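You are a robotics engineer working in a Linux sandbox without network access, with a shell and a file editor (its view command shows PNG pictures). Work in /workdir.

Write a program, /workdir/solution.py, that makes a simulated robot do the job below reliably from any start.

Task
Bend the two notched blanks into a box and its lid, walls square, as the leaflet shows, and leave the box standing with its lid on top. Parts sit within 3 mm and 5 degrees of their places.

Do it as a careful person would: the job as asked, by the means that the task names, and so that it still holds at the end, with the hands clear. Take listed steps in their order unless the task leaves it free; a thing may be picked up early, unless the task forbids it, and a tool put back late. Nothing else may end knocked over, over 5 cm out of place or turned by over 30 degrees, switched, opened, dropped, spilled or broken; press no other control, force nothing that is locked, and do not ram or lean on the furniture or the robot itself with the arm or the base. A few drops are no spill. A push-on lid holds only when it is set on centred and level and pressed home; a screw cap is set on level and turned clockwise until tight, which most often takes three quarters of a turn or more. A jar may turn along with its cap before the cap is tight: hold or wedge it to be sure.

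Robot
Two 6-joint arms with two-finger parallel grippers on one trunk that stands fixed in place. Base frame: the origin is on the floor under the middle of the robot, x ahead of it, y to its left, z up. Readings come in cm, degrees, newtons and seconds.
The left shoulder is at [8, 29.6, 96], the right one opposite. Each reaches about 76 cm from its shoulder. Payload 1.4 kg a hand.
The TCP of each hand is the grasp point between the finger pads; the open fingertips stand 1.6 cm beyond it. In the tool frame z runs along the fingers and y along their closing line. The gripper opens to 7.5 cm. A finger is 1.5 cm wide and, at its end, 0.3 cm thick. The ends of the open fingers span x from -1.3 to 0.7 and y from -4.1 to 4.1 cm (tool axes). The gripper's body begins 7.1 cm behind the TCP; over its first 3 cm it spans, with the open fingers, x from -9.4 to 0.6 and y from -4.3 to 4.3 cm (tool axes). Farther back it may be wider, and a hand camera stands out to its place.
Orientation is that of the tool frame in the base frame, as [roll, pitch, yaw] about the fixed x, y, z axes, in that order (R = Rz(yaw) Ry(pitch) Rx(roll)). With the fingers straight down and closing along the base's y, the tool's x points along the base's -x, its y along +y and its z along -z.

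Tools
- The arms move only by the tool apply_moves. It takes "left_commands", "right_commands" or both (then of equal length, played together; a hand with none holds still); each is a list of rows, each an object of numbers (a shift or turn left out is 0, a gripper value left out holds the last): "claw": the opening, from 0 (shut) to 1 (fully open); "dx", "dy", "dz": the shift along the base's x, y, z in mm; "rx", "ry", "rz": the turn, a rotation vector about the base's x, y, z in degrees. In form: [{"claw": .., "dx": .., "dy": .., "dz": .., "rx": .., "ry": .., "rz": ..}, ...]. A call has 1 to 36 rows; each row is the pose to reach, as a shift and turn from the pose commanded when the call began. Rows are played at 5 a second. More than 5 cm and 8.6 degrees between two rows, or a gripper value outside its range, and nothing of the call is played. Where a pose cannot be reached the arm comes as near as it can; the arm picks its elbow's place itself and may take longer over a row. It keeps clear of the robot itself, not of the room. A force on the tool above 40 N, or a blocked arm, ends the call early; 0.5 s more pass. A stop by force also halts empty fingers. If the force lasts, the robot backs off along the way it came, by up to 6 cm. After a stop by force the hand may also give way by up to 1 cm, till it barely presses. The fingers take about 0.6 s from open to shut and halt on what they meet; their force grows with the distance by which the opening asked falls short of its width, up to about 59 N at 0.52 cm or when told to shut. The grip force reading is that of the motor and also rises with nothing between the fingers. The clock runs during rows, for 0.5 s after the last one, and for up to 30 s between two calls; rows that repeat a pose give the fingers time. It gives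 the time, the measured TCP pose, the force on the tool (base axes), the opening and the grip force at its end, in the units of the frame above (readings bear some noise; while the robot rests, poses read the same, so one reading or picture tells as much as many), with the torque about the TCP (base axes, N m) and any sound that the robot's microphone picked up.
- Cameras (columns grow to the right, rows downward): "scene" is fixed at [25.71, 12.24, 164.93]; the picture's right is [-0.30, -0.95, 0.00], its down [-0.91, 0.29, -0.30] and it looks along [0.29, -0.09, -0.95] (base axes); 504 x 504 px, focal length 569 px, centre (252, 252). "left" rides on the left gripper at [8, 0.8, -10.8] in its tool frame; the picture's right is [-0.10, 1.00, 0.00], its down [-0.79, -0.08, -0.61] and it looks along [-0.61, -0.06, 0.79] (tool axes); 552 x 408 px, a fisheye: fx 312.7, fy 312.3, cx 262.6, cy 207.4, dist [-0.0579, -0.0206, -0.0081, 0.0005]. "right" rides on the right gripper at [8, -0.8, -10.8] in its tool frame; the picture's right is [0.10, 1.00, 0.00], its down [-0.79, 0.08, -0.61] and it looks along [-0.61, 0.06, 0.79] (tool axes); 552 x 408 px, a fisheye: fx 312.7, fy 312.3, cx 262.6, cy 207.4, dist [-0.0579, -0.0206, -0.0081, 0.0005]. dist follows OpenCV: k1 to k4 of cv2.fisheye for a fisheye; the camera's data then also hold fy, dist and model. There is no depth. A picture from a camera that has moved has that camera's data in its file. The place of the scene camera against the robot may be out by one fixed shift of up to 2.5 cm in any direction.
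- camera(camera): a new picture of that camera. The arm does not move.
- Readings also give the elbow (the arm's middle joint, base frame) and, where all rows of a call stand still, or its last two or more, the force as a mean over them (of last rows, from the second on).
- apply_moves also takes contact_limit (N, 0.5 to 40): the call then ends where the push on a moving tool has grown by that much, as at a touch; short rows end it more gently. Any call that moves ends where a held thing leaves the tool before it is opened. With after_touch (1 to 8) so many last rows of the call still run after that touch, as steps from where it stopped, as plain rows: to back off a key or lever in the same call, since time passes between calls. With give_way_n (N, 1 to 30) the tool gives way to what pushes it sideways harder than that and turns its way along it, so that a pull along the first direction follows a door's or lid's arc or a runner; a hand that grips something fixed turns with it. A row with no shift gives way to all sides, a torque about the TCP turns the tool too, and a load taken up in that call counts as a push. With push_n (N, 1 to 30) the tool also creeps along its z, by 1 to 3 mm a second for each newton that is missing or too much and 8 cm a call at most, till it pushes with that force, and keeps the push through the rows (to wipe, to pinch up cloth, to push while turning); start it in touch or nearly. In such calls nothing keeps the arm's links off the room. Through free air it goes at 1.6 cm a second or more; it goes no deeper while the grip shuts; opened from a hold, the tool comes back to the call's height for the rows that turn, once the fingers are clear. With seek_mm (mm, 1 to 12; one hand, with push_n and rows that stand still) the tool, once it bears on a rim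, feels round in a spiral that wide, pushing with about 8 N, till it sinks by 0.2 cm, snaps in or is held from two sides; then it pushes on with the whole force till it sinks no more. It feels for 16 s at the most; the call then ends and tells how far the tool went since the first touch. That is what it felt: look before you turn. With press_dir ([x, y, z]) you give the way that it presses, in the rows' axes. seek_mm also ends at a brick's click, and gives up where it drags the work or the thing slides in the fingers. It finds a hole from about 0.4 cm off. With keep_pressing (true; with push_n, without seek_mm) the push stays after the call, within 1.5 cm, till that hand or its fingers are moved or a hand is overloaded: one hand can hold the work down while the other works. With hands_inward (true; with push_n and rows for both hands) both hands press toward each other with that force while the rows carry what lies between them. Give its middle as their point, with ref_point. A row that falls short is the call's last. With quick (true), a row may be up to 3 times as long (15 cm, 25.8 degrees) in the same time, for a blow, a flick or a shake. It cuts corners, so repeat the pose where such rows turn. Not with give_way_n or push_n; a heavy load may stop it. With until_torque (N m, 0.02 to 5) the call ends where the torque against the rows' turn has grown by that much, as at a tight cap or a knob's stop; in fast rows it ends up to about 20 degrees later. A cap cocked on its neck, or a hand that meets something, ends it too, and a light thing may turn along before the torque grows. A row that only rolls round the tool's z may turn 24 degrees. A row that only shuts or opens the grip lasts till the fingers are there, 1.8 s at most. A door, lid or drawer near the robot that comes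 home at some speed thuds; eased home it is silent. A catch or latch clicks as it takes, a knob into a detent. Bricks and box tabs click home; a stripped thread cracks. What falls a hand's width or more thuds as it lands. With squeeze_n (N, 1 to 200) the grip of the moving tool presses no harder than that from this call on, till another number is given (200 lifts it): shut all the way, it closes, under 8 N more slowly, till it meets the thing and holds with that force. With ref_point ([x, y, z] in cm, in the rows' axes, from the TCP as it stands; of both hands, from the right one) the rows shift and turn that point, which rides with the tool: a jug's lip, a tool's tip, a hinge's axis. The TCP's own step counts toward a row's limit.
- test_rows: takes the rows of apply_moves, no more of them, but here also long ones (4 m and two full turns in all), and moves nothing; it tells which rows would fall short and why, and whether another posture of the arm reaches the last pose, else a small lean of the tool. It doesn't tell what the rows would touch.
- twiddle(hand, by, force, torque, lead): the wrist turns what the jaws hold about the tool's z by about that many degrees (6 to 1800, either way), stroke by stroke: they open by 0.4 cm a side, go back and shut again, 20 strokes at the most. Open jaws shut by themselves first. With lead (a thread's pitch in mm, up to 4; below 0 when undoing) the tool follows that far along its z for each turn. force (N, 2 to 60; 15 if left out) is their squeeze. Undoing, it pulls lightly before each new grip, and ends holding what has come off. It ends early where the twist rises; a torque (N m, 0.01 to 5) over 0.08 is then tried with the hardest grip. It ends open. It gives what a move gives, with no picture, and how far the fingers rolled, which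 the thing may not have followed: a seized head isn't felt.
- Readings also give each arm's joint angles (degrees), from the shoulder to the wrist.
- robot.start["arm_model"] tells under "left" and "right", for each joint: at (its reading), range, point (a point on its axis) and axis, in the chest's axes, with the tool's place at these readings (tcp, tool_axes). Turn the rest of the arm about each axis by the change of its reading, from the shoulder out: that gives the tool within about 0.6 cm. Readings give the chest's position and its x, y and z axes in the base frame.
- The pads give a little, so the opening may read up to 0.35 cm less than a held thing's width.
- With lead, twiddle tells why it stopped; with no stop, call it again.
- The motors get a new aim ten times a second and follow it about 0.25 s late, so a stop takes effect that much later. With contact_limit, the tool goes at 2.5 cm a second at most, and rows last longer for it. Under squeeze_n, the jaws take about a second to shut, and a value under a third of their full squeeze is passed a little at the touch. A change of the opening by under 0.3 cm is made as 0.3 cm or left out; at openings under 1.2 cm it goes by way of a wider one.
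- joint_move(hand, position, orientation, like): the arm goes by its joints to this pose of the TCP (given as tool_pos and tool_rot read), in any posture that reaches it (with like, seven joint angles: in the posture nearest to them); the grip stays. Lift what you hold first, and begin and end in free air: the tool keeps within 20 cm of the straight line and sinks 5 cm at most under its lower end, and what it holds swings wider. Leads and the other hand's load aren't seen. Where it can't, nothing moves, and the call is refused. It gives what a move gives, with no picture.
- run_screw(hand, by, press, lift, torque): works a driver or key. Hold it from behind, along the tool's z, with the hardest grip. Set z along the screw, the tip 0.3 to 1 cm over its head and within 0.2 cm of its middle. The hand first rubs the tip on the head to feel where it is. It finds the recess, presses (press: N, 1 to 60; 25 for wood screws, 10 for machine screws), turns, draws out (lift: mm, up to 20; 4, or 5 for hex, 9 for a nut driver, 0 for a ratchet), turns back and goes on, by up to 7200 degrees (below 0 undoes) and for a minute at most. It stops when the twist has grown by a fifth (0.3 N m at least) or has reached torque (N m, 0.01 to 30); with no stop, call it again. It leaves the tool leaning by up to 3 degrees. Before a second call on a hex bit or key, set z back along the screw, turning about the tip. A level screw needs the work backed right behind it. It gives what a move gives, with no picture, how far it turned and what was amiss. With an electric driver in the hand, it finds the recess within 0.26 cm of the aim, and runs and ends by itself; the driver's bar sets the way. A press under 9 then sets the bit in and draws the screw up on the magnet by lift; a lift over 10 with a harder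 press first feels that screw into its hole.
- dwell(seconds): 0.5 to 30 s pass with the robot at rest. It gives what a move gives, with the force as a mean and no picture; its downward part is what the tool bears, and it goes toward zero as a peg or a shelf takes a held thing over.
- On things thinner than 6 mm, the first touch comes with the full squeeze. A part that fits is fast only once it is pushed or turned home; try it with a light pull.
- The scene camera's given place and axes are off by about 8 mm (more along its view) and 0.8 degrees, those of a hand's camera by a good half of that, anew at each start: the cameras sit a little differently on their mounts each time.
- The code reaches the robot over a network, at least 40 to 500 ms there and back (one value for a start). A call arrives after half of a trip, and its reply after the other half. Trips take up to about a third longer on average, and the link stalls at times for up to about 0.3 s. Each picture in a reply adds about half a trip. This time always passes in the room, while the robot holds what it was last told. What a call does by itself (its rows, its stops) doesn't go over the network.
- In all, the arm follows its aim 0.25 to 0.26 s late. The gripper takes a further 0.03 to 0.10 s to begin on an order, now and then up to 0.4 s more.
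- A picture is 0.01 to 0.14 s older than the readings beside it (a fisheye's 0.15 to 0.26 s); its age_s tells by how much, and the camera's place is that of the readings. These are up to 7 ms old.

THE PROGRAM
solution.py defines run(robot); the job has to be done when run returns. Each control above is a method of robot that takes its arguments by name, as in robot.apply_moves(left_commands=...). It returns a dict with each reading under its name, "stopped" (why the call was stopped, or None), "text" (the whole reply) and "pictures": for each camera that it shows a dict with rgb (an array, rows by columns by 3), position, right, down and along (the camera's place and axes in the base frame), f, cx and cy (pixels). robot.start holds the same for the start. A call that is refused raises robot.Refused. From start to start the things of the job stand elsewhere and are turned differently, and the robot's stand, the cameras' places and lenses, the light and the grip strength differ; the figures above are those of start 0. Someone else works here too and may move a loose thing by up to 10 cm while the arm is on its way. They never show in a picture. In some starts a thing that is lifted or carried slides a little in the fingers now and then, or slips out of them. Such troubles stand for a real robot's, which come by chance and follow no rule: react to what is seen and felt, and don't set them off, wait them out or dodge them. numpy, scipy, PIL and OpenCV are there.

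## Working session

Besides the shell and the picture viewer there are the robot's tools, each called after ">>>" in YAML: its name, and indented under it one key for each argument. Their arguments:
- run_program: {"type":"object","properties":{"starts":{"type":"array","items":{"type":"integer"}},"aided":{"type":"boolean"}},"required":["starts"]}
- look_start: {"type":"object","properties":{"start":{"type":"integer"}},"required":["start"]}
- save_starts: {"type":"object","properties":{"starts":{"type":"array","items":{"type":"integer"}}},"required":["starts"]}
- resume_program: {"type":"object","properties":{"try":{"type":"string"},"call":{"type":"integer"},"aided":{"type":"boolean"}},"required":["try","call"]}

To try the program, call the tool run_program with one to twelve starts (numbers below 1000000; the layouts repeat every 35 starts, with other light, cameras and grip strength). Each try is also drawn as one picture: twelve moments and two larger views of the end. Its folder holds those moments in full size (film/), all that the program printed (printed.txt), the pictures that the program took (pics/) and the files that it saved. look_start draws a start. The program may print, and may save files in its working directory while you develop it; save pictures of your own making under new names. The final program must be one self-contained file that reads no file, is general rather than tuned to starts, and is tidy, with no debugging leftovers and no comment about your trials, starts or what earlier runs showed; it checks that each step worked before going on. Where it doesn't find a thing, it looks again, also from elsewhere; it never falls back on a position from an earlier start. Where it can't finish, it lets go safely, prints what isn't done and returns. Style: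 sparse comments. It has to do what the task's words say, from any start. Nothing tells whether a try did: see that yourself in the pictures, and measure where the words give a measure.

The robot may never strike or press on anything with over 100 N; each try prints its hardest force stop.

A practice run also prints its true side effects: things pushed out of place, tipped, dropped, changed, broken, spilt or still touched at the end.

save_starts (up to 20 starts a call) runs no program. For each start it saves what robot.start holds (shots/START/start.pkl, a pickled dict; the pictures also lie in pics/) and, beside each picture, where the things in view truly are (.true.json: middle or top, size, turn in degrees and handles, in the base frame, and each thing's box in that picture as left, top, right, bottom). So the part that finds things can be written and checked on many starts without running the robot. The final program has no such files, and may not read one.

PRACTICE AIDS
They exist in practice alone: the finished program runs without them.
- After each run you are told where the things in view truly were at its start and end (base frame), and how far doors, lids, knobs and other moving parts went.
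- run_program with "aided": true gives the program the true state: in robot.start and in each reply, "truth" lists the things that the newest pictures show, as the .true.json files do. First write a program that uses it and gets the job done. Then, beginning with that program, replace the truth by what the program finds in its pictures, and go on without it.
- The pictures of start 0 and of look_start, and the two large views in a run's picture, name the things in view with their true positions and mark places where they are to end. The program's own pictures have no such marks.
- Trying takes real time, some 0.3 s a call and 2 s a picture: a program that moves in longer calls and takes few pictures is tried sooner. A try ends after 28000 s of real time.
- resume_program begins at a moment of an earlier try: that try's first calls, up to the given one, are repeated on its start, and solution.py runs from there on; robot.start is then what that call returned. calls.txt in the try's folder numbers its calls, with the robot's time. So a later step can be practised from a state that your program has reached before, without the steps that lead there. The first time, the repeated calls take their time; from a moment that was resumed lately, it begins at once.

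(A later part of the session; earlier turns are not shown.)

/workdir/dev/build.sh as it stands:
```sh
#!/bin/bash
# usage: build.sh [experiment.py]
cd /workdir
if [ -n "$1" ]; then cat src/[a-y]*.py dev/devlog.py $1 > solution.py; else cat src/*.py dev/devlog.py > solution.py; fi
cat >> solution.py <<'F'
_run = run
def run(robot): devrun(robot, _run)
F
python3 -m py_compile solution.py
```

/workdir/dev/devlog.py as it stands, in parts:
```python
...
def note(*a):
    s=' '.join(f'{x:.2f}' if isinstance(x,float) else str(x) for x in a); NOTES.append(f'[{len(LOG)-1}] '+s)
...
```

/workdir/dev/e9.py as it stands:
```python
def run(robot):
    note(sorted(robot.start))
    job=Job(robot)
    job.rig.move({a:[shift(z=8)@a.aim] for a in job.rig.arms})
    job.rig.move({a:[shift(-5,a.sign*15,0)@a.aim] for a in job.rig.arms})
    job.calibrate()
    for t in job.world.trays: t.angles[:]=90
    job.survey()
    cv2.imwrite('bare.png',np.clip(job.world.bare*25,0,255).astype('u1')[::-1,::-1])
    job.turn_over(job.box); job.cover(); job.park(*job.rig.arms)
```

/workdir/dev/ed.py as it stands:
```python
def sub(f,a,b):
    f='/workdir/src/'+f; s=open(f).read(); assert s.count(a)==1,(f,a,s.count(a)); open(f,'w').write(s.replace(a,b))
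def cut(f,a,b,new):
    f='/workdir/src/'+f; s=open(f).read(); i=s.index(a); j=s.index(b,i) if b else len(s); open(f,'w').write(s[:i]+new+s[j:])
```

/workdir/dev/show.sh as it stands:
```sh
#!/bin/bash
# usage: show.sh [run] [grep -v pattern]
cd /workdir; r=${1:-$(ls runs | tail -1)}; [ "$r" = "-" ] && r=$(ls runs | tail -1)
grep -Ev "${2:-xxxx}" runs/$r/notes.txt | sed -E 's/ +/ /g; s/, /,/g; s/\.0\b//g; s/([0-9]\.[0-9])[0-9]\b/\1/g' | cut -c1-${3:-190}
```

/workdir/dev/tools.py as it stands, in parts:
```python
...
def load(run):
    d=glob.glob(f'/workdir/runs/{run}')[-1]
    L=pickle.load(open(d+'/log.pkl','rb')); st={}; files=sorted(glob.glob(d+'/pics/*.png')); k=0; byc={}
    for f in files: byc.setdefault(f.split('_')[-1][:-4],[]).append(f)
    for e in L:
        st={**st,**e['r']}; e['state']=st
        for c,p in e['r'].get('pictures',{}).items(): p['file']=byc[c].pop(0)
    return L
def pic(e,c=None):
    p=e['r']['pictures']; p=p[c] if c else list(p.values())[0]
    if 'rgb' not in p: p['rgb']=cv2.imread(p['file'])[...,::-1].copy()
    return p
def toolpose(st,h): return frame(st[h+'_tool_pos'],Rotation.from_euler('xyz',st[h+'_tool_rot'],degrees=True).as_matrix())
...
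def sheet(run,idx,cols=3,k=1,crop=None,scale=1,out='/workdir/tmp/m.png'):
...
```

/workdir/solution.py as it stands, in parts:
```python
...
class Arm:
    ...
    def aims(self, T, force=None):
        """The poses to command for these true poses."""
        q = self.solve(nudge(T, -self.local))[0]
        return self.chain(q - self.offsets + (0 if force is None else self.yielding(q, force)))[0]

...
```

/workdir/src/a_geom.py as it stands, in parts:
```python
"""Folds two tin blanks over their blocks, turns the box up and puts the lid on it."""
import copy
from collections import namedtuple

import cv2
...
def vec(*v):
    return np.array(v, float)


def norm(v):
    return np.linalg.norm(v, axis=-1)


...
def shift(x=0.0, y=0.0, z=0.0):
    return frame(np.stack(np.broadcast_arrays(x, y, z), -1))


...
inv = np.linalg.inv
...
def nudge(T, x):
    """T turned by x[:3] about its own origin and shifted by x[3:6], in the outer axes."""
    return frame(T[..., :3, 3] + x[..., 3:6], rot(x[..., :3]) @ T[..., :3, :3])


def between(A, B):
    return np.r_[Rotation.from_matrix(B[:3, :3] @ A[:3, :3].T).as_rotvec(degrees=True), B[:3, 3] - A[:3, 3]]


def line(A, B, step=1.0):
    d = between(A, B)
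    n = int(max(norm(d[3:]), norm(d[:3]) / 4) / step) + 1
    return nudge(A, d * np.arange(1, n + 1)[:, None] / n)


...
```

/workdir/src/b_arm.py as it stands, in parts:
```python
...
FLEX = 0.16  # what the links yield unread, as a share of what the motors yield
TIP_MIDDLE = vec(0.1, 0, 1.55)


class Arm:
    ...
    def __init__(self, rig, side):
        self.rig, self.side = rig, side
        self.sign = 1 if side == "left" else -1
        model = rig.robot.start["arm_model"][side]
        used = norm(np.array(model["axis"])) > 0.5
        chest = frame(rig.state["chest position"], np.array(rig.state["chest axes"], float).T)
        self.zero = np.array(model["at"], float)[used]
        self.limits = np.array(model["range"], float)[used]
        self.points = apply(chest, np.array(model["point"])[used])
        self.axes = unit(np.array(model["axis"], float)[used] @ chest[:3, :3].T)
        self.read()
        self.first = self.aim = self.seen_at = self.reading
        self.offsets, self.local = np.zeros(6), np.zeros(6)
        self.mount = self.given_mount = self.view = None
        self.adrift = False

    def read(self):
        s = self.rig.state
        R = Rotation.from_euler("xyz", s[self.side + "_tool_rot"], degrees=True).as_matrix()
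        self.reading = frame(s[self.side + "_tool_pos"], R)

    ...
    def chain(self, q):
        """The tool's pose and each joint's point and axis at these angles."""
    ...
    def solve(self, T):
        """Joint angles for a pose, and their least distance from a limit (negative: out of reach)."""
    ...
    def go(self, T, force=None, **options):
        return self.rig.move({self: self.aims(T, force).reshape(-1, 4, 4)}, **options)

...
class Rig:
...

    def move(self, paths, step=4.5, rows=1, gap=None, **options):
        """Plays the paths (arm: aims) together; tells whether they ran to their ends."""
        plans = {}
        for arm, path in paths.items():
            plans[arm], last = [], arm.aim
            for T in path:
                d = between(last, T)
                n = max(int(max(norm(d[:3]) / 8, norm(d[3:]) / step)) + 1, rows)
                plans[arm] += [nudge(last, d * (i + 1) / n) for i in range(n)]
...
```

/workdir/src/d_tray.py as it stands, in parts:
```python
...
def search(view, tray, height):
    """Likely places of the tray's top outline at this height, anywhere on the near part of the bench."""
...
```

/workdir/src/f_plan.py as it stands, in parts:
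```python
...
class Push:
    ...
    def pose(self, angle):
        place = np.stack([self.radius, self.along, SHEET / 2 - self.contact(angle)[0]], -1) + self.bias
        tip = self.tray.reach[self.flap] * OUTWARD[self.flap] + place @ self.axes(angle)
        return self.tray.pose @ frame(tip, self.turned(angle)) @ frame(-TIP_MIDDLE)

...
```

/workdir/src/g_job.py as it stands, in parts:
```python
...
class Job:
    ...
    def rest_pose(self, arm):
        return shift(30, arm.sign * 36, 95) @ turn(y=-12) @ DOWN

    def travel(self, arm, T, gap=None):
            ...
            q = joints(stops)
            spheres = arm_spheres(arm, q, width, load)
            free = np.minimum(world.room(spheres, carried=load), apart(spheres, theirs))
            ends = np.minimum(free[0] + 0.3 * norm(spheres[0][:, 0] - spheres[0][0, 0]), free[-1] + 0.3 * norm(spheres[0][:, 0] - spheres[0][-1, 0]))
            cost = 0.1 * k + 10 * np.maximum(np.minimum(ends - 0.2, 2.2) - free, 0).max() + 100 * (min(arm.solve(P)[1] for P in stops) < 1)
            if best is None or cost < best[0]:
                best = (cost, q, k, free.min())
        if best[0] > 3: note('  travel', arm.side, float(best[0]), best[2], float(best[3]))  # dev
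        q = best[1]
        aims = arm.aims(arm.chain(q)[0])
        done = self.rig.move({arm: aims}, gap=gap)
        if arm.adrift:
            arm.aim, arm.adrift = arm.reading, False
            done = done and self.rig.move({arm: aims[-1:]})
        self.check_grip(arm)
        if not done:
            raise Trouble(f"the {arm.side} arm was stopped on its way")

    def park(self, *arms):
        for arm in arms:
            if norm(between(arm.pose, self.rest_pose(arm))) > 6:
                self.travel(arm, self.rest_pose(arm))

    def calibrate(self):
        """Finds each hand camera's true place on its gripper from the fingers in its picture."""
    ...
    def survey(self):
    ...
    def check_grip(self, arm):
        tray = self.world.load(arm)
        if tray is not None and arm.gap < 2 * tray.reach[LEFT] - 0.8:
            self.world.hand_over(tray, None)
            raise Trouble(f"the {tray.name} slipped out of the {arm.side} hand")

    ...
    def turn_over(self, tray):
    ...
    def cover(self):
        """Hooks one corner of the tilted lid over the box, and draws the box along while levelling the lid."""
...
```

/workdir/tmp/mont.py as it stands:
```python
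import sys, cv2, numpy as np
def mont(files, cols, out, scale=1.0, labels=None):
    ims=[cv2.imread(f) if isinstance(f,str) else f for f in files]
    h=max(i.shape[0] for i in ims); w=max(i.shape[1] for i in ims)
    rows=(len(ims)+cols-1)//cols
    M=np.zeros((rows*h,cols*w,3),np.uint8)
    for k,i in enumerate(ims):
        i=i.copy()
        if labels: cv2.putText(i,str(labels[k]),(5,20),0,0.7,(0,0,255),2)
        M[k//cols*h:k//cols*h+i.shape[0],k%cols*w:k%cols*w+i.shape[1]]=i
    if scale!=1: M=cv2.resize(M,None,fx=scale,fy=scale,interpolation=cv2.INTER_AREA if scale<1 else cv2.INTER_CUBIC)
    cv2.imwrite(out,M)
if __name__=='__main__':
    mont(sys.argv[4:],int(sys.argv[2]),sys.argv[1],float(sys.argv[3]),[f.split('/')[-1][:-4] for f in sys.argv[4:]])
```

>>> resume_program:
  try: "018_start14"
  call: 304
  aided: true

```text
start 14: the program ran to its end; ended at 477 s after 14 calls; force stops 1, the hardest at 49 N; side effects: none; picture: runs/019_start14/film.png
truly, at the start (base frame, cm): wide box blank middle [47.8, 14.6, 80.4], turned -32.0 degrees; narrow lid blank middle [45.9, -8.8, 79.0], turned 33.0 degrees; second end box flap middle [40.4, 19.3, 80.4], turned to 0.0 degrees (shut 0.0, open 90.0); first long box flap middle [45.5, 10.8, 80.4], turned to 0.0 degrees (shut 0.0, open 90.0); square steel offcut middle [41.6, -49.7, 76.2], turned 174.0 degrees; square steel offcut middle [41.3, -52.2, 76.1], turned 104.0 degrees; box forming block middle [47.8, 14.6, 78.2], turned -32.0 degrees; second long box flap middle [50.2, 18.4, 80.4], turned to 0.0 degrees (shut 0.0, open 90.0); square steel offcut middle [41.5, -55.4, 76.3], turned 118.0 degrees; square steel offcut middle [44.7, -51.1, 76.2], turned 148.0 degrees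; square steel offcut middle [47.9, -49.0, 76.3], turned 160.0 degrees; square steel offcut middle [40.5, -59.7, 76.1], turned 143.0 degrees; square steel offcut middle [46.5, -53.5, 76.0], turned 111.0 degrees; square steel offcut middle [44.8, -59.1, 76.3], turned 154.0 degrees; square steel offcut middle [49.7, -50.8, 76.2], turned 137.0 degrees; first end box flap middle [55.3, 9.9, 80.4], turned to 0.0 degrees (shut 0.0, open 90.0)
truly, at the end (base frame, cm): wide box blank middle [47.8, 14.6, 80.5], turned -32.0 degrees; narrow lid blank middle [46.4, -8.7, 79.2], turned 34.0 degrees; second end lid flap middle [40.4, -12.7, 78.0], turned to 89.5 degrees (shut 0.0, open 90.0); second end box flap middle [41.9, 18.3, 78.7], turned to 91.0 degrees (shut 0.0, open 90.0); first long box flap middle [46.4, 12.3, 78.7], turned to 90.1 degrees (shut 0.0, open 90.0); second long lid flap middle [44.8, -6.2, 78.1], turned to 88.9 degrees (shut 0.0, open 90.0); box forming block middle [47.8, 14.6, 78.2], turned -32.0 degrees; lid forming block middle [46.4, -8.6, 77.5], turned 34.0 degrees; first long lid flap middle [48.1, -11.1, 78.1], turned to 89.0 degrees (shut 0.0, open 90.0); second long box flap middle [49.3, 16.9, 78.6], turned to 89.3 degrees (shut 0.0, open 90.0); small tapping hammer middle [48.6, -22.7, 76.9], turned -170.0 degrees; tin box leaflet middle [73.8, 5.2, 99.0], turned -88.0 degrees; timber baulk middle [73.4, -2.8, 80.5], turned 92.0 degrees; lid middle [68.6, -34.6, 91.2], turned 96.0 degrees; square steel offcut middle [41.6, -49.7, 76.2], turned 174.0 degrees; square steel offcut middle [47.9, -49.0, 76.3], turned 160.0 degrees
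truly, parts that move: second end box flap turns from 0 (shut) to 90 (open) degrees: 0 at the start, 0 to 91 on the way, 91 at the end; first long box flap turns from 0 (shut) to 90 (open) degrees: 0 at the start, 0 to 90.1 on the way, 90.1 at the end; second long box flap turns from 0 (shut) to 90 (open) degrees: 0 at the start, 0 to 89.3 on the way, 89.3 at the end; first end box flap turns from 0 (shut) to 90 (open) degrees: 0 at the start, 0 to 91.6 on the way, 90.5 at the end; second end lid flap turns from 0 (shut) to 90 (open) degrees: 0 at the start, 0 to 89.5 on the way, 89.5 at the end; first long lid flap turns from 0 (shut) to 90 (open) degrees: 0 at the start, 0 to 89 on the way, 89 at the end; second long lid flap turns from 0 (shut) to 90 (open) degrees: 0 at the start, 0 to 88.9 on the way, 88.9 at the end; first end lid flap turns from 0 (shut) to 90 (open) degrees: 0 at the start, 0 to 92.8 on the way, 92.8 at the end
 1502, in run
    job.turn_over(job.box); job.cover(); job.park(*job.rig.arms)
    ~~~~~~~~~~~~~^^^^^^^^^
  File "solution.py", line 1396, in turn_over
    self.pick(giver, tray, give)
    ~~~~~~~~~^^^^^^^^^^^^^^^^^^^
  File "solution.py", line 1357, in pick
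    self.park(self.rig.other(arm))
    ~~~~~~~~~^^^^^^^^^^^^^^^^^^^^^
  File "solution.py", line 1150, in park
    self.travel(arm, self.rest_pose(arm))
    ~~~~~~~~~~~^^^^^^^^^^^^^^^^^^^^^^^^^^
  File "solution.py", line 1114, in travel
    raise Trouble(f"the {arm.side} hand cannot reach")
<run_path>.Trouble: the right hand cannot reach
```

```bash
cd /workdir && cat >> dev/devlog.py <<'E'
def resumed(robot):
    job=Job(robot)
    for a in job.rig.arms:
        m=robot.start['arm_model'][a.side]; used=norm(np.array(m['axis']))>.5
        q=np.array(robot.start[a.side+'_joint angles'],float)[used]
        a.first=np.eye(4); a.first=inv(a.chain(q)[0])@a.reading
    return job
E
sed -i 's/job=Job(robot)$/job=resumed(robot)/; /sorted(robot.start)/d' dev/e9.py; dev/build.sh dev/e9.py; dev/show.sh - | head -30
```

```text
[0] ['arm_model','chest axes','chest position',"left joints allow a turn about the tool's z of",'left_elbow','left_finger_force','left_finger_gap','left_force','left_joint angles','left_mean
[2] !! right hand out of reach,approached as far as the arm can row 3 (row 3: joint 6 at its end (1 is at the shoulder); short by 1.1 cm and 0 degrees)
[8] mount [-0.3 0.3 0.2 0.6 -0.3 0.8] [-0.4 0.3 0.1 0.6 -0.3 0.8]
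[8] mount [-0.0 0.0 -0.0 0.2 0.3 0.2] [-0.0 0.0 -0.0 0.2 0.3 0.2]
[11] see l box 0.9 268 chi 1 [1,1.7,-0,0,-0,-0] [90,90,90,90] [0.1,0.1,0.1,0.1]
[11] see r box 0.9 203 chi 1 [-0.3,1.3,1.6,-2.5,0.8,-0.6] [90,90,90,90] [0.1,0.1,0.1,0.1]
[11] see r lid 0.7 215 chi 1 [0.5,-0.5,0,-0.1,0,0.1] [90,90,90,90] [0.1,0.1,0.1,0.1]
[11] see l lid 0.9 146 chi 11 [1,-0.8,-0.2,0.1,0.1,-0.7] [90,90,90,90] [0.1,0.1,0.1,0.1]
[11] baulk 0.7 64.5 2.0
[14] see l box 1.0 232 chi 10 [-1.3,-0.5,-0.4,0.5,-0.5,0.6] [90,90,90,90] [0.1,0.1,0.1,0.1]
[14] see r box 1.0 198 chi 5 [-1.1,0.5,-0.5,0.5,-0.7,-1] [90,90,90,90] [0.1,0.1,0.1,0.1]
[14] see r lid 0.7 165 chi 2 [-0.3,0.1,-0.1,-0.1,-0.1,0.1] [90,90,90,90] [0.1,0.1,0.1,0.1]
[14] see l lid 0.9 226 chi 7 [0.5,-0.3,-0.3,-0.1,0,-0.2] [90,90,90,90] [0.1,0.1,0.1,0.1]
[14] cheapest set the box down 6.8
[14] cheapest turn the box over 10.7
[14] turn left [39.2 5.7 88.3] [38. 4. 76.5] 90.0
Traceback (most recent call last):
 File "solution.py",line 1483,in devrun
 try: f(Proxy(robot))
 ~^^^^^^^^^^^^^^
 File "solution.py",line 1502,in run
 job.turn_over(job.box); job.cover(); job.park(*job.rig.arms)
 ~~~~~~~~~~~~~^^^^^^^^^
 File "solution.py",line 1396,in turn_over
 self.pick(giver,tray,give)
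 ~~~~~~~~~^^^^^^^^^^^^^^^^^^^
 File "solution.py",line 1357,in pick
 self.park(self.rig.other(arm))
 ~~~~~~~~~^^^^^^^^^^^^^^^^^^^^^
 File "solution.py",line 1150,in park
```

>>> resume_program:
  try: "018_start14"
  call: 304
  aided: true

```text
start 14: the program ran to its end; ended at 502 s after 26 calls; force stops 0; side effects: none; picture: runs/020_start14/film.png
truly, at the start (base frame, cm): wide box blank middle [47.8, 14.6, 80.4], turned -32.0 degrees; narrow lid blank middle [45.9, -8.8, 79.0], turned 33.0 degrees; second end box flap middle [40.4, 19.3, 80.4], turned to 0.0 degrees (shut 0.0, open 90.0); first long box flap middle [45.5, 10.8, 80.4], turned to 0.0 degrees (shut 0.0, open 90.0); square steel offcut middle [41.6, -49.7, 76.2], turned 174.0 degrees; square steel offcut middle [41.3, -52.2, 76.1], turned 104.0 degrees; box forming block middle [47.8, 14.6, 78.2], turned -32.0 degrees; second long box flap middle [50.2, 18.4, 80.4], turned to 0.0 degrees (shut 0.0, open 90.0); square steel offcut middle [41.5, -55.4, 76.3], turned 118.0 degrees; square steel offcut middle [44.7, -51.1, 76.2], turned 148.0 degrees; square steel offcut middle [47.9, -49.0, 76.3], turned 160.0 degrees; square steel offcut middle [40.5, -59.7, 76.1], turned 143.0 degrees; square steel offcut middle [46.5, -53.5, 76.0], turned 111.0 degrees; square steel offcut middle [44.8, -59.1, 76.3], turned 154.0 degrees; square steel offcut middle [49.7, -50.8, 76.2], turned 137.0 degrees; first end box flap middle [55.3, 9.9, 80.4], turned to 0.0 degrees (shut 0.0, open 90.0)
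truly, at the end (base frame, cm): wide box blank middle [47.8, 14.6, 80.4], turned -32.0 degrees; narrow lid blank middle [46.4, -8.7, 79.2], turned 34.0 degrees; first end box flap middle [53.7, 10.9, 78.6], turned to 90.5 degrees (shut 0.0, open 90.0); first long box flap middle [46.4, 12.3, 78.6], turned to 90.1 degrees (shut 0.0, open 90.0); box forming block middle [47.8, 14.6, 78.2], turned -32.0 degrees; second long box flap middle [49.3, 16.9, 78.6], turned to 89.3 degrees (shut 0.0, open 90.0); second end box flap middle [41.9, 18.3, 78.6], turned to 90.6 degrees (shut 0.0, open 90.0); first end lid flap middle [52.4, -4.6, 78.3], turned to 92.8 degrees (shut 0.0, open 90.0); second long lid flap middle [44.8, -6.2, 78.1], turned to 88.9 degrees (shut 0.0, open 90.0); lid forming block middle [46.4, -8.6, 77.5], turned 34.0 degrees; first long lid flap middle [48.1, -11.1, 78.1], turned to 89.0 degrees (shut 0.0, open 90.0); tin box leaflet middle [73.8, 5.2, 99.0], turned -88.0 degrees; second end lid flap middle [40.4, -12.7, 78.0], turned to 89.5 degrees (shut 0.0, open 90.0); timber baulk middle [73.4, -2.8, 80.5], turned 92.0 degrees; square steel offcut middle [41.6, -49.7, 76.2], turned 174.0 degrees; square steel offcut middle [41.3, -52.2, 76.1], turned 104.0 degrees
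truly, parts that move: second end box flap turns from 0 (shut) to 90 (open) degrees: 0 at the start, 0 to 91 on the way, 90.6 at the end; first long box flap turns from 0 (shut) to 90 (open) degrees: 0 at the start, 0 to 90.1 on the way, 90.1 at the end; second long box flap turns from 0 (shut) to 90 (open) degrees: 0 at the start, 0 to 89.3 on the way, 89.3 at the end; first end box flap turns from 0 (shut) to 90 (open) degrees: 0 at the start, 0 to 90.5 on the way, 90.5 at the end; first end lid flap turns from 0 (shut) to 90 (open) degrees: 92.8 at the start, 92.8 to 92.8 on the way, 92.8 at the end; second end lid flap turns from 0 (shut) to 90 (open) degrees: 89.5 at the start, 89.5 to 89.5 on the way, 89.5 at the end; second long lid flap turns from 0 (shut) to 90 (open) degrees: 88.9 at the start, 88.9 to 88.9 on the way, 88.9 at the end; first long lid flap turns from 0 (shut) to 90 (open) degrees: 89 at the start, 89 to 89 on the way, 89 at the end
le "solution.py", line 1508, in run
    job.turn_over(job.box); job.cover(); job.park(*job.rig.arms)
    ~~~~~~~~~~~~~^^^^^^^^^
  File "solution.py", line 1396, in turn_over
    self.pick(giver, tray, give)
    ~~~~~~~~~^^^^^^^^^^^^^^^^^^^
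  File "solution.py", line 1358, in pick
    self.grasp(arm, tray, grip)
    ~~~~~~~~~~^^^^^^^^^^^^^^^^^
  File "solution.py", line 1348, in grasp
    self.straddle(arm, tray, grip)
    ~~~~~~~~~~~~~^^^^^^^^^^^^^^^^^
  File "solution.py", line 1305, in straddle
    raise Trouble(f"the fingers met the {tray.name}")
<run_path>.Trouble: the fingers met the box
```

```bash
cd /workdir; dev/show.sh - xxx 170
```

```text
[2] !! right hand out of reach,approached as far as the arm can row 3 (row 3: joint 6 at its end (1 is at the shoulder); short by 1.1 cm and 0 degrees)
[8] mount [-0.3 0.3 0.2 0.6 -0.3 0.8] [-0.4 0.3 0.1 0.6 -0.3 0.8]
[8] mount [-0.0 0.1 -0.0 0.2 0.3 0.2] [-0.0 0.0 -0.0 0.2 0.3 0.2]
[11] see l box 0.9 269 chi 1 [0.6,1.8,0,0,-0,-0] [90,90,90,90] [0.1,0.1,0.1,0.1]
[11] see r box 1.0 213 chi 1 [-0.5,1.9,2.9,-2.3,0.7,-0.3] [90,90,90,90] [0.1,0.1,0.1,0.1]
[11] see r lid 0.7 206 chi 3 [0.7,-1.1,-0.1,-0.1,0,0.1] [90,90,90,90] [0.1,0.1,0.1,0.1]
[11] see l lid 0.9 164 chi 12 [1,-1,0.1,0.2,0.1,-0.7] [90,90,90,90] [0.1,0.1,0.1,0.1]
[11] baulk 0.7 64.2 0.0
[14] see l box 0.9 250 chi 3 [-0.4,0.2,-0.1,-0.1,-0.2,0.1] [90,90,90,90] [0.1,0.1,0.1,0.1]
[14] see r box 1.0 269 chi 3 [0,0.7,-0,-0.1,0.2,-0.2] [90,90,90,90] [0.1,0.1,0.1,0.1]
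[14] see r lid 0.7 160 chi 3 [-0.6,0.1,-0.3,-0.1,-0,0.2] [90,90,90,90] [0.1,0.1,0.1,0.1]
[14] see l lid 0.9 210 chi 4 [0.5,-0.4,-0,0,-0,-0.2] [90,90,90,90] [0.1,0.1,0.1,0.1]
[14] cheapest set the box down 2.3
[14] cheapest turn the box over 6.8
[14] turn left [34.6 14.3 93.7] [40. 6. 76.2] 120.0
[18] see l box 0.7 75 chi 3 [0.1,-0,0.2,0.2,0.2,0.4] [90,90,90,90] [0.1,0.1,0.1,0.1]
[20] see l box 0.7 75 chi 0 [-0,0,0,-0,0,0] [90,90,90,90] [0.1,0.1,0.1,0.1]
Traceback (most recent call last):
 File "solution.py",line 1483,in devrun
 try: f(Proxy(robot))
 ~^^^^^^^^^^^^^^
 File "solution.py",line 1508,in run
 job.turn_over(job.box); job.cover(); job.park(*job.rig.arms)
 ~~~~~~~~~~~~~^^^^^^^^^
 File "solution.py",line 1396,in turn_over
 self.pick(giver,tray,give)
 ~~~~~~~~~^^^^^^^^^^^^^^^^^^^
 File "solution.py",line 1358,in pick
 self.grasp(arm,tray,grip)
 ~~~~~~~~~~^^^^^^^^^^^^^^^^^
 File "solution.py",line 1348,in grasp
 self.straddle(arm,tray,grip)
 ~~~~~~~~~~~~~^^^^^^^^^^^^^^^^^
 File "solution.py",line 1305,in straddle
 raise Trouble(f"the fingers met the {tray.name}")
<run_path>.Trouble: the fingers met the box
```

```bash
cd /workdir && python3 - <<'E'
exec(open('dev/tools.py').read())
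L=load('020*')
for i in range(15,len(L)):
    s=L[i]['state']; c=L[i]['kw'].get('left_commands')
    print(i,L[i]['name'],s['left_tool_pos'],s['left_tool_rot'],s['left_force'],s['left_finger_gap'],len(c) if c else '', {k:round(v) for k,v in c[-1].items()} if c else '')
sheet(L,[11,14,18,20],2,1)
a=cv2.imread('tmp/m.png'); b=cv2.resize(cv2.imread('runs/020_start14/bare.png'),None,fx=3,fy=3); c=np.zeros((a.shape[0],b.shape[1],3),'u1'); c[:b.shape[0]]=b
cv2.imwrite('tmp/m.png',np.hstack([a,c]))
E
```

```text
15 apply_moves [39.16, 14.3, 90.37] [179.7, 11.8, 155.0] [-1.2, 1.1, -0.1] 0.0  
16 apply_moves [39.17, 14.3, 90.37] [179.7, 11.8, 155.0] [-1.5, 0.7, 0.0] 0.0  
17 apply_moves [51.57, 8.85, 83.41] [179.4, 14.4, 146.1] [1.7, -1.0, -0.9] 7.51 11 {'rx': -1, 'ry': -2, 'rz': -9, 'dx': 124, 'dy': -55, 'dz': -72, 'claw': 1}
18 camera [51.57, 8.85, 83.41] [179.4, 14.4, 146.1] [1.7, -1.0, -0.9] 7.51  
19 apply_moves [51.73, 9.04, 83.64] [179.3, 14.0, 146.3] [-1.3, -0.2, -1.0] 7.51 11 {'rx': 0, 'ry': 0, 'rz': 0, 'dx': 2, 'dy': 2, 'dz': 3, 'claw': 1}
20 camera [51.73, 9.04, 83.64] [179.3, 14.0, 146.3] [-1.3, -0.2, -1.0] 7.51  
21 apply_moves [51.66, 8.97, 82.56] [179.3, 14.1, 146.5] [2.7, -1.3, 0.5] 7.51 7 {'rx': 0, 'ry': 0, 'rz': 0, 'dx': 0, 'dy': 0, 'dz': -8}
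22 apply_moves [50.61, 12.37, 82.32] [179.3, 14.1, 146.6] [2.8, -2.0, 0.0] 7.51 3 {'rx': 0, 'ry': 0, 'rz': 0, 'dx': -10, 'dy': 35, 'dz': -2}
23 apply_moves [50.46, 13.2, 82.26] [179.1, 14.7, 146.4] [2.0, -0.8, -0.4] 7.51 3 {'rx': 0, 'ry': 0, 'rz': 0, 'dx': -1, 'dy': 7, 'dz': -1}
24 apply_moves [50.63, 13.19, 82.44] [179.3, 14.8, 146.5] [-3.5, 1.6, 0.4] 7.51 3 {'rx': 0, 'ry': 0, 'rz': 0, 'dx': 0, 'dy': 1, 'dz': 0}
25 apply_moves [51.81, 9.1, 81.5] [177.9, 14.8, 145.9] [-6.2, -0.5, 28.6] 7.48 9 {'rx': 0, 'ry': 0, 'rz': 0, 'dx': 11, 'dy': -43, 'dz': -28}
26 apply_moves [51.63, 9.08, 82.41] [179.1, 14.0, 146.5] [4.2, -2.0, -0.3] 7.51 7 {'rx': 0, 'ry': 0, 'rz': 0, 'dx': 0, 'dy': 0, 'dz': 31}
```

View /workdir/tmp/m.png

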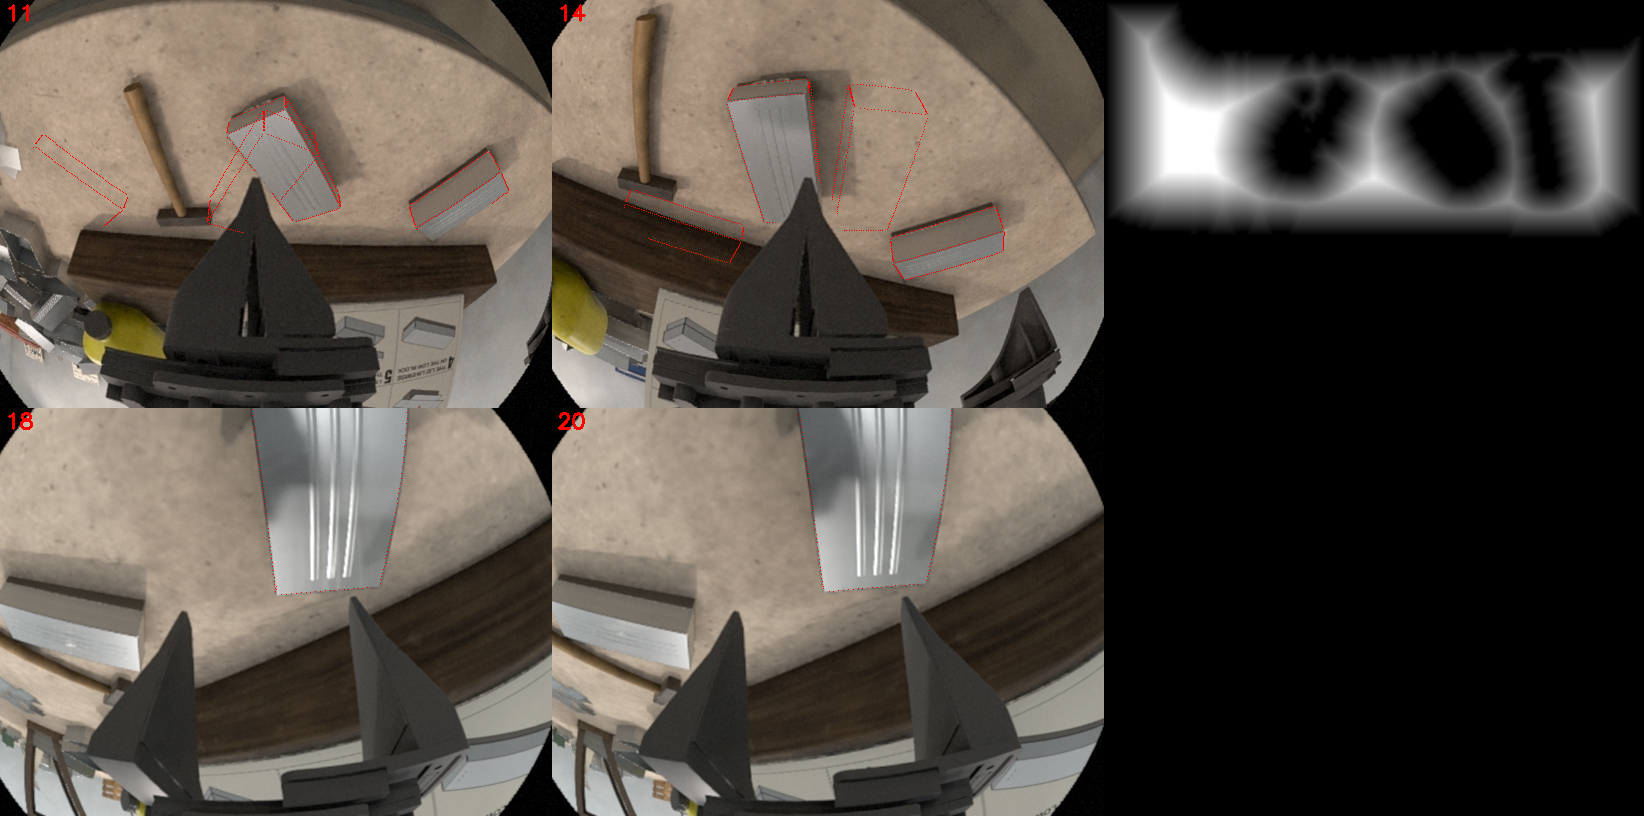

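```bash
cd /workdir && python3 - <<'E'
exec(open('/workdir/dev/ed.py').read())
sub('b_arm.py','''        self.first = self.aim = self.seen_at = self.reading
''','''        self.first = self.aim = self.seen_at = self.reading
        straight = np.r_[self.zero[:4], 90, self.zero[5]]  # `solve` starts from a wrist in the arm's plane
        (self.first, self.points, self.axes), self.zero = self.chain(straight), straight
''')
s=open('dev/devlog.py').read(); open('dev/devlog.py','w').write(s[:s.index('def resumed')])
E
sed -i 's/job=resumed(robot)$/job=Job(robot)/' dev/e9.py; dev/build.sh dev/e9.py
python3 - <<'E'
exec(open('dev/tools.py').read())
for r in ('020*','018*'):
    L=load(r)
    class R: start=L[0]['r']
    g=Rig(R)
    for a in g.arms:
        q=np.array([[20,50,60,40,70,30],[30,70,40,60,120,-50.]]); T=a.chain(q)[0]; print(R.start['arm_model'][a.side]['at'],np.abs(a.solve(T)[0]-q).max())
E
```

```text
[26.38, 8.13, 0.0, 87.95, 83.86, 90.26, 26.1] 0.006232925951934476
[-26.13, 5.55, 0.0, 91.28, 82.9, 90.52, -25.83] 0.006654734411995378
[26.38, 8.13, 0.0, 87.95, 83.86, 90.26, 26.1] 0.0062329259518776325
[-26.13, 5.55, 0.0, 91.28, 82.9, 90.52, -25.83] 0.006654734411995378
```

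>>> resume_program:
  try: "018_start14"
  call: 304
  aided: true

```text
start 14: the program ran to its end; ended at 477 s after 14 calls; force stops 0; side effects: none; picture: runs/021_start14/film.png
truly, at the start (base frame, cm): wide box blank middle [47.8, 14.6, 80.4], turned -32.0 degrees; narrow lid blank middle [45.9, -8.8, 79.0], turned 33.0 degrees; second end box flap middle [40.4, 19.3, 80.4], turned to 0.0 degrees (shut 0.0, open 90.0); first long box flap middle [45.5, 10.8, 80.4], turned to 0.0 degrees (shut 0.0, open 90.0); square steel offcut middle [41.6, -49.7, 76.2], turned 174.0 degrees; square steel offcut middle [41.3, -52.2, 76.1], turned 104.0 degrees; box forming block middle [47.8, 14.6, 78.2], turned -32.0 degrees; second long box flap middle [50.2, 18.4, 80.4], turned to 0.0 degrees (shut 0.0, open 90.0); square steel offcut middle [41.5, -55.4, 76.3], turned 118.0 degrees; square steel offcut middle [44.7, -51.1, 76.2], turned 148.0 degrees; square steel offcut middle [47.9, -49.0, 76.3], turned 160.0 degrees; square steel offcut middle [40.5, -59.7, 76.1], turned 143.0 degrees; square steel offcut middle [46.5, -53.5, 76.0], turned 111.0 degrees; square steel offcut middle [44.8, -59.1, 76.3], turned 154.0 degrees; square steel offcut middle [49.7, -50.8, 76.2], turned 137.0 degrees; first end box flap middle [55.3, 9.9, 80.4], turned to 0.0 degrees (shut 0.0, open 90.0)
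truly, at the end (base frame, cm): wide box blank middle [47.8, 14.6, 80.5], turned -32.0 degrees; narrow lid blank middle [46.4, -8.7, 79.2], turned 34.0 degrees; second end lid flap middle [40.4, -12.7, 78.0], turned to 89.5 degrees (shut 0.0, open 90.0); second end box flap middle [41.9, 18.3, 78.7], turned to 91.0 degrees (shut 0.0, open 90.0); first long box flap middle [46.4, 12.3, 78.7], turned to 90.1 degrees (shut 0.0, open 90.0); second long lid flap middle [44.8, -6.2, 78.1], turned to 88.9 degrees (shut 0.0, open 90.0); lid forming block middle [46.4, -8.6, 77.5], turned 34.0 degrees; box forming block middle [47.8, 14.6, 78.2], turned -32.0 degrees; first long lid flap middle [48.1, -11.1, 78.1], turned to 89.0 degrees (shut 0.0, open 90.0); second long box flap middle [49.3, 16.9, 78.6], turned to 89.3 degrees (shut 0.0, open 90.0); small tapping hammer middle [48.6, -22.7, 76.9], turned -170.0 degrees; tin box leaflet middle [73.8, 5.2, 99.0], turned -88.0 degrees; timber baulk middle [73.4, -2.8, 80.5], turned 92.0 degrees; lid middle [68.6, -34.6, 91.2], turned 96.0 degrees; square steel offcut middle [41.6, -49.7, 76.2], turned 174.0 degrees; square steel offcut middle [47.9, -49.0, 76.3], turned 160.0 degrees
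truly, parts that move: second end box flap turns from 0 (shut) to 90 (open) degrees: 0 at the start, 0 to 91 on the way, 91 at the end; first long box flap turns from 0 (shut) to 90 (open) degrees: 0 at the start, 0 to 90.1 on the way, 90.1 at the end; second long box flap turns from 0 (shut) to 90 (open) degrees: 0 at the start, 0 to 89.3 on the way, 89.3 at the end; first end box flap turns from 0 (shut) to 90 (open) degrees: 0 at the start, 0 to 90.5 on the way, 90.5 at the end; first end lid flap turns from 0 (shut) to 90 (open) degrees: 92.8 at the start, 92.8 to 92.8 on the way, 92.8 at the end; second end lid flap turns from 0 (shut) to 90 (open) degrees: 89.5 at the start, 89.5 to 89.5 on the way, 89.5 at the end; second long lid flap turns from 0 (shut) to 90 (open) degrees: 88.9 at the start, 88.9 to 88.9 on the way, 88.9 at the end; first long lid flap turns from 0 (shut) to 90 (open) degrees: 89 at the start, 89 to 89 on the way, 89 at the end
 1503, in run
    job.turn_over(job.box); job.cover(); job.park(*job.rig.arms)
    ~~~~~~~~~~~~~^^^^^^^^^
  File "solution.py", line 1398, in turn_over
    self.pick(giver, tray, give)
    ~~~~~~~~~^^^^^^^^^^^^^^^^^^^
  File "solution.py", line 1359, in pick
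    self.park(self.rig.other(arm))
    ~~~~~~~~~^^^^^^^^^^^^^^^^^^^^^
  File "solution.py", line 1152, in park
    self.travel(arm, self.rest_pose(arm))
    ~~~~~~~~~~~^^^^^^^^^^^^^^^^^^^^^^^^^^
  File "solution.py", line 1116, in travel
    raise Trouble(f"the {arm.side} hand cannot reach")
<run_path>.Trouble: the right hand cannot reach
```

```bash
cd /workdir; dev/show.sh - xxx 170 | sed 's/\[90,90,90,90\] \[0.1,0.1,0.1,0.1\]//' | tail -n +13
```

```text
[14] cheapest turn the box over 11.3
[14] turn left [45.3 4.9 87.6] [38. 4. 76.2] 90.0
Traceback (most recent call last):
 File "solution.py",line 1485,in devrun
 try: f(Proxy(robot))
 ~^^^^^^^^^^^^^^
 File "solution.py",line 1503,in run
 job.turn_over(job.box); job.cover(); job.park(*job.rig.arms)
 ~~~~~~~~~~~~~^^^^^^^^^
 File "solution.py",line 1398,in turn_over
 self.pick(giver,tray,give)
 ~~~~~~~~~^^^^^^^^^^^^^^^^^^^
 File "solution.py",line 1359,in pick
 self.park(self.rig.other(arm))
 ~~~~~~~~~^^^^^^^^^^^^^^^^^^^^^
 File "solution.py",line 1152,in park
 self.travel(arm,self.rest_pose(arm))
 ~~~~~~~~~~~^^^^^^^^^^^^^^^^^^^^^^^^^^
 File "solution.py",line 1116,in travel
 raise Trouble(f"the {arm.side} hand cannot reach")
<run_path>.Trouble: the right hand cannot reach
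```

```bash
cd /workdir && python3 - <<'E'
exec(open('dev/tools.py').read())
L0=load('018*'); L=load('020*')
class R: start=L0[0]['r']
g=Rig(R); s=L[0]['r']
for a in g.arms:
    q=np.delete(s[a.side+'_joint angles'],2); T=toolpose(s,a.side)
    print(q,a.solve(T)[0],between(a.chain(q)[0],T), s[a.side+'_tool_pos'],L0[-1]['state'][a.side+'_tool_pos'],L0[-1]['state'][a.side+'_joint angles'])
    m=s['arm_model'][a.side]; print(m['tcp'],m['tool_axes'], R.start[a.side+'_tool_pos'])
E
```

```text
[25.1 66.  52.7 35.4 64.2 37.8] [25.16 66.13 52.41 35.61 64.13 37.78] [-0.03  0.07 -0.11 -0.03 -0.07  0.01] [53.13, -2.83, 79.68] [53.14, -2.81, 79.67] [25.1, 66.0, 0.0, 52.7, 35.4, 64.2, 37.8]
[29.19, 16.42, 5.46] [[-1.0, 0.005, -0.0029], [0.005, 1.0, 0.0037], [0.0029, 0.0037, -1.0]] [29.18, 16.42, 101.49]
[ 24.6  24.5 158.5 -51.7  69.4 -95.8] [ 24.68  24.44 158.36 -51.52  69.45 -95.76] [-0.   -0.01  0.02  0.05  0.06  0.03] [38.35, -13.23, 79.42] [38.36, -13.24, 79.41] [24.6, 24.5, 0.0, 158.5, -51.7, 69.4, -95.8]
[28.2, -43.19, 5.29] [[-1.0, 0.0053, -0.0003], [0.0053, 0.9999, -0.0103], [0.0002, -0.0103, -0.9999]] [28.2, -43.17, 101.3]
```

```bash
cd /workdir && tail -32 runs/020_start14/solution.py | head -14; python3 - <<'E'
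exec(open('dev/tools.py').read())
L=load('020*')
class R: start=L[0]['r']
g=Rig(R); s=L[0]['r']
print(s['chest position'],s['chest axes'], s['arm_model']['left']['point'][:2], load('018*')[0]['r']['arm_model']['left']['point'][:2])
E
grep -n "def aims" -A5 runs/020_start14/solution.py
```

```text
        if t['name']==name: return t
def flaps(w):
    return [ (truth(f'{a} {w} flap') or {}).get('now') for a in('first long','second long','first end','second end')]
def devrun(robot,f):
    try: f(Proxy(robot))
    except Exception: NOTES.append(traceback.format_exc()); print(traceback.format_exc()[-600:])
    pickle.dump(LOG,open('log.pkl','wb')); open('notes.txt','w').write('\n'.join(NOTES)+'\n')
def told(tray):
    for e in LOG[::-1]:
        if 'truth' in e['r']: break
    T={t['name']:t for t in e['r'].get('truth',[])}
    if not T: return ''
    w=tray.name; b=T.get('wide box blank' if w=='box' else 'narrow lid blank',{}); k=T.get(w+' forming block',{})
    return ' '.join(str(v) for v in([T.get(f'{a} {w} flap',{}).get('now') for a in('first end','second long','second end','first long')],b.get('centre'),b.get('yaw'),b.get('tilt'),k.get('centre'))).replace(',','').replace('None','-')
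[-0.0, 0.0, 95.99] [[1.0, 0.0, 0.0], [0.0, 1.0, 0.0], [0.0, 0.0, 1.0]] [[6.0, 30.0, -4.09], [7.79, 29.11, 0.0]] [[6.0, 30.0, -4.09], [7.79, 29.11, 0.0]]
197:    def aims(self, T, force=None):
198-        """The poses to command for these true poses."""
199-        q = self.solve(nudge(T, -self.local))[0]
200-        return self.chain(q - self.offsets + (0 if force is None else self.yielding(q, force)))[0]
201-
202-    def go(self, T, force=None, **options):
```

```bash
cd /workdir && cat >> dev/tools.py <<'E'
class Done(BaseException): pass
class Replay:
    """Feeds a logged run's replies back; raises Done after call `upto`."""
    Refused=Exception
    def __init__(s,run,upto=10**9):
        s.L=load(run) if isinstance(run,str) else run; s.i=0; s.upto=upto; s.start=s.L[0]['r']
    def __getattr__(s,n):
        def f(**kw):
            s.i+=1
            if s.i>s.upto or s.i>=len(s.L): raise Done
            e=s.L[s.i]; assert e['name']==n,(s.i,e['name'],n)
            if e['r'].get('pictures'): pic(e)
            return e['r']
        return f
def replay(run,upto):
    """Runs that run's own solution.py up to a call; gives its globals and the frames' locals."""
    G={}; exec(compile(open(glob.glob(f'/workdir/runs/{run}')[-1]+'/solution.py').read(),'sol','exec'),G)
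    try: G['_run'](G['Proxy'](Replay(run,upto)))
    except BaseException as e:
        tb=e.__traceback__; F={}
        while tb: F[tb.tb_frame.f_code.co_name]=tb.tb_frame.f_locals; tb=tb.tb_next
        if not isinstance(e,Done): print('ended by',repr(e))
        return G,F
E
python3 - <<'E'
exec(open('dev/tools.py').read())
G,F=replay('020*',20)
a=F['straddle']['arm']; T=F['straddle']['before']
print(a.offsets,a.local,a.solve(T),between(a.chain(a.solve(T)[0])[0],T),between(a.aims(T),T),between(a.pose,a.reading),a.first)
E
```

```text
[-0.52  0.02 -0.36 -0.88 -1.21  0.41] [-0.07 -0.03 -0.03  0.   -0.02 -0.09] (array([ 20.93,  48.58,  70.69,  45.15,  86.5 , -11.11]), np.float64(36.89403628647173)) [ 0.  0. -0. -0. -0. -0.] [-1.69 -0.69  0.57  0.54 -0.17  0.09] [ 1.71  0.54 -0.54 -0.61  0.75 -0.16] [[ -1.     0.01   0.    29.14]
 [  0.01   1.     0.    16.36]
 [ -0.     0.    -1.   101.46]
 [  0.     0.     0.     1.  ]]
```

```bash
cd /workdir && python3 - <<'E'
exec(open('dev/tools.py').read())
G,F=replay('020*',20)
a=F['straddle']['arm']; T=F['straddle']['before']
print(T[:3,3],a.pose[:3,3],a.reading[:3,3],a.aim[:3,3],a.aims(T)[:3,3],a.aims(T[None])[:,:3,3],a.aims(np.stack([T,T]))[:,:3,3])
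l=line(a.pose,T); print(l[:,:3,3],a.aims(l)[:,:3,3]); print(a.solve(l), a.solve(l[-1]))
E
```

```text
[51.08 12.52 82.38] [52.27  8.32 83.83] [51.65  9.07 83.67] [50.55 12.68 83.13] [50.53 12.69 82.29] [[50.53 12.69 82.29]] [[50.53 12.69 82.29]
 [50.53 12.69 82.29]]
[[52.03  9.16 83.54]
 [51.79 10.   83.25]
 [51.55 10.84 82.96]
 [51.31 11.68 82.67]
 [51.08 12.52 82.38]] [[51.5   9.34 83.45]
 [51.26 10.18 83.16]
 [51.02 11.02 82.87]
 [50.78 11.85 82.58]
 [50.53 12.69 82.29]]
(array([[ 24.11,  54.3 ,  57.48,  52.87,  87.27,  -8.31],
       [ 23.34,  52.66,  61.19,  50.74,  87.09,  -8.99],
       [ 22.56,  51.17,  64.59,  48.76,  86.9 ,  -9.68],
       [ 21.75,  49.82,  67.75,  46.91,  86.71, -10.39],
       [ 20.93,  48.58,  70.69,  45.15,  86.5 , -11.11]]), array([23.69, 27.39, 30.8 , 33.95, 36.89])) (array([ 20.93,  48.58,  70.69,  45.15,  86.5 , -11.11]), np.float64(36.89403628637056))
```

```bash
cd /workdir && python3 - <<'E'
exec(open('dev/tools.py').read())
L=load('020*')
for i in (1,2): print([(k,{a:round(b) for a,b in v[-1].items()},len(v)) for k,v in L[i]['kw'].items()],L[i]['r']['left_tool_pos'],L[i]['r']['right_tool_pos'])
print(L[2]['r']['text'][:700])
for r in glob.glob('runs/*/log.pkl'):
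    for e in pickle.load(open(r,'rb')):
        if e['name']=='joint_move': print(r,e['kw'],e['r']['text'][:200])
E
```

```text
[('left_commands', {'rx': 0, 'ry': 0, 'rz': 0, 'dx': 0, 'dy': 0, 'dz': 80}, 4), ('right_commands', {'rx': 0, 'ry': 0, 'rz': 0, 'dx': 0, 'dy': 0, 'dz': 80}, 4)] [53.33, -2.85, 87.68] [38.31, -13.19, 87.45]
[('left_commands', {'rx': 0, 'ry': 0, 'rz': 0, 'dx': -50, 'dy': 150, 'dz': 0}, 6), ('right_commands', {'rx': 0, 'ry': 0, 'rz': 0, 'dx': -50, 'dy': -150, 'dz': 0}, 6)] [49.3, 8.4, 87.73] [34.9, -23.46, 87.54]
time_s: 461.4
left_tool_pos: [49.3, 8.4, 87.73]
left_tool_rot: [-144.6, 5.9, -171.5]
left_force: [4.0, 0.5, -1.3]
left_moment: [0.04, 0.03, 0.04]
left_finger_gap: 0.0
left_finger_force: 42.5
left_joint angles: [14.5, 41.6, 0.0, 78.7, 39.2, 60.0, 26.7]
left_elbow: [24.91, 25.09, 115.69]
right_tool_pos: [34.9, -23.46, 87.54]
right_tool_rot: [-128.9, 8.8, -46.3]
right_force: [1.5, 0.3, -1.1]
right_moment: [-0.03, -0.04, -0.08]
right_finger_gap: 0.0
right_finger_force: 42.3
right_joint angles: [-1.3, -16.8, 0.0, 162.6, -3.7, 51.8, -117.2]
right_elbow: [0.41, -29.9, 121.29]
right hand out of reach, approached as far as the arm can: row 3 (row 3: joint 6 at its end (1 is at the shoulder); short byTraceback (most recent call last):
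  File "<stdin>", line 7, in <module>
KeyError: 'name'
```

```bash
cd /workdir && python3 - <<'E'
exec(open('/workdir/dev/ed.py').read())
sub('a_geom.py','import copy\n','import copy\nimport re\n')
cut('b_arm.py','    def move(self, paths',None,'''    def note_reply(self, reply):
        self.state = {**{key: value for key, value in self.state.items() if "mean" not in key}, **reply}
        for arm in self.arms:
            arm.read()

    def move(self, paths, step=4.5, rows=1, gap=None, **options):
        """Plays the paths (arm: aims) together; tells whether they ran to their ends."""
        plans = {}
        for arm, path in paths.items():
            plan = plans[arm] = [arm.aim]
            for T in path:
                d = between(plan[-1], arm.reachable(T))
                n = max(int(max(norm(d[:3]) / 8, norm(d[3:]) / step)) + 1, rows)
                plan += list(nudge(plan[-1], d * np.arange(1, n + 1)[:, None] / n))
        count = max(map(len, plans.values())) + 1
        for first in range(0, count, 36):
            played = {arm: [plan[min(i, len(plan) - 1)] for i in range(first, min(first + 36, count) + 1)] for arm, plan in plans.items()}
            claw = {} if gap is None else {"claw": gap / 7.5}
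            commands = {arm.side + "_commands": [dict(zip(ROW_KEYS, (between(arm.aim, T) * (1, 1, 1, 10, 10, 10)).tolist()), **claw)
                                                 for T in poses[1:]] for arm, poses in played.items()}
            reply = self.robot.apply_moves(**commands, **options)
            self.note_reply(reply)
            short = {key.split()[0]: re.search(r"row (\\d+)", str(text)) for key, text in reply.items() if "hand out of reach" in key}
            row = min([int(match[1]) for match in short.values() if match], default=min(count - first, 36))
            for arm, poses in played.items():
                arm.aim, arm.adrift = poses[row], arm.adrift or bool(reply["stopped"] or short)
                if reply["stopped"]:
                    arm.aim = arm.reading
                elif arm.side in short:
                    arm.aim = min(line(poses[row], poses[row - 1], 0.1), key=lambda T: norm(between(T, arm.reading)))
            if reply["stopped"] or short:
                return False
        return True
''')
sub('b_arm.py','TIP_MIDDLE = vec(0.1, 0, 1.55)\n','TIP_MIDDLE = vec(0.1, 0, 1.55)\nROW_KEYS = ("rx", "ry", "rz", "dx", "dy", "dz")\n')
sub('b_arm.py','''    def go(self, T, force=None, **options):
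        return self.rig.move({self: self.aims(T, force).reshape(-1, 4, 4)}, **options)

    def slide(self, T, step=1.0, **options):
        """A straight move through free air."""
        return self.go(line(self.pose, T, step), **options)
''','''    def reachable(self, T):
        q, room = self.solve(T)
        return T if room > 2 else self.chain(np.clip(q, self.limits[:, 0] + 2, self.limits[:, 1] - 2))[0]

    def slide(self, T, step=1.0):
        """A straight move through free air."""
        return self.rig.move({self: self.aims(line(self.pose, T, step))})

    def anchor(self):
        """After a stop the commanded pose is only roughly known; a joint move sets it anew."""
        angles = Rotation.from_matrix(self.aim[:3, :3]).as_euler("xyz", degrees=True)
        try:
            self.rig.note_reply(self.rig.robot.joint_move(hand=self.side, position=self.aim[:3, 3].tolist(), orientation=angles.tolist(),
                                                          like=list(self.rig.state[self.side + "_joint angles"])))
            self.adrift = False
        except self.rig.robot.Refused:
            self.aim = self.reading
''')
cut('g_job.py','        q = best[1]\n','        self.check_grip(arm)','''        done = self.rig.move({arm: arm.aims(arm.chain(best[1])[0])}, gap=gap)
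        if done and arm.adrift:
            arm.anchor()
''')
sub('g_job.py','''            if norm(between(arm.pose, self.rest_pose(arm))) > 6:''','''            if arm.adrift or norm(between(arm.pose, self.rest_pose(arm))) > 6:''')
E
cat >> dev/devlog.py <<'E'
def resumed(robot):
    job=Job(robot)
    for a in job.rig.arms:
        q=np.delete(robot.start[a.side+'_joint angles'],2)
        a.first=np.eye(4); a.first=inv(a.chain(q)[0])@a.reading
    return job
E
cat > dev/e9.py <<'E'
def run(robot):
    job=resumed(robot)
    job.rig.move({a:[shift(z=8)@a.aim] for a in job.rig.arms})
    job.rig.move({a:[shift(0,a.sign*10,0)@a.aim] for a in job.rig.arms})
    for a in job.rig.arms: a.anchor(); note(between(a.aim,a.reading),a.adrift)
    job.calibrate()
    for t in job.world.trays: t.angles[:]=90
    job.survey()
    job.turn_over(job.box); job.cover(); job.park(*job.rig.arms)
E
sed -i 's/print(traceback.format_exc()\[-600:\])/print(traceback.format_exc()[-150:])/' dev/devlog.py
dev/build.sh dev/e9.py
```

```text
(no output)
```

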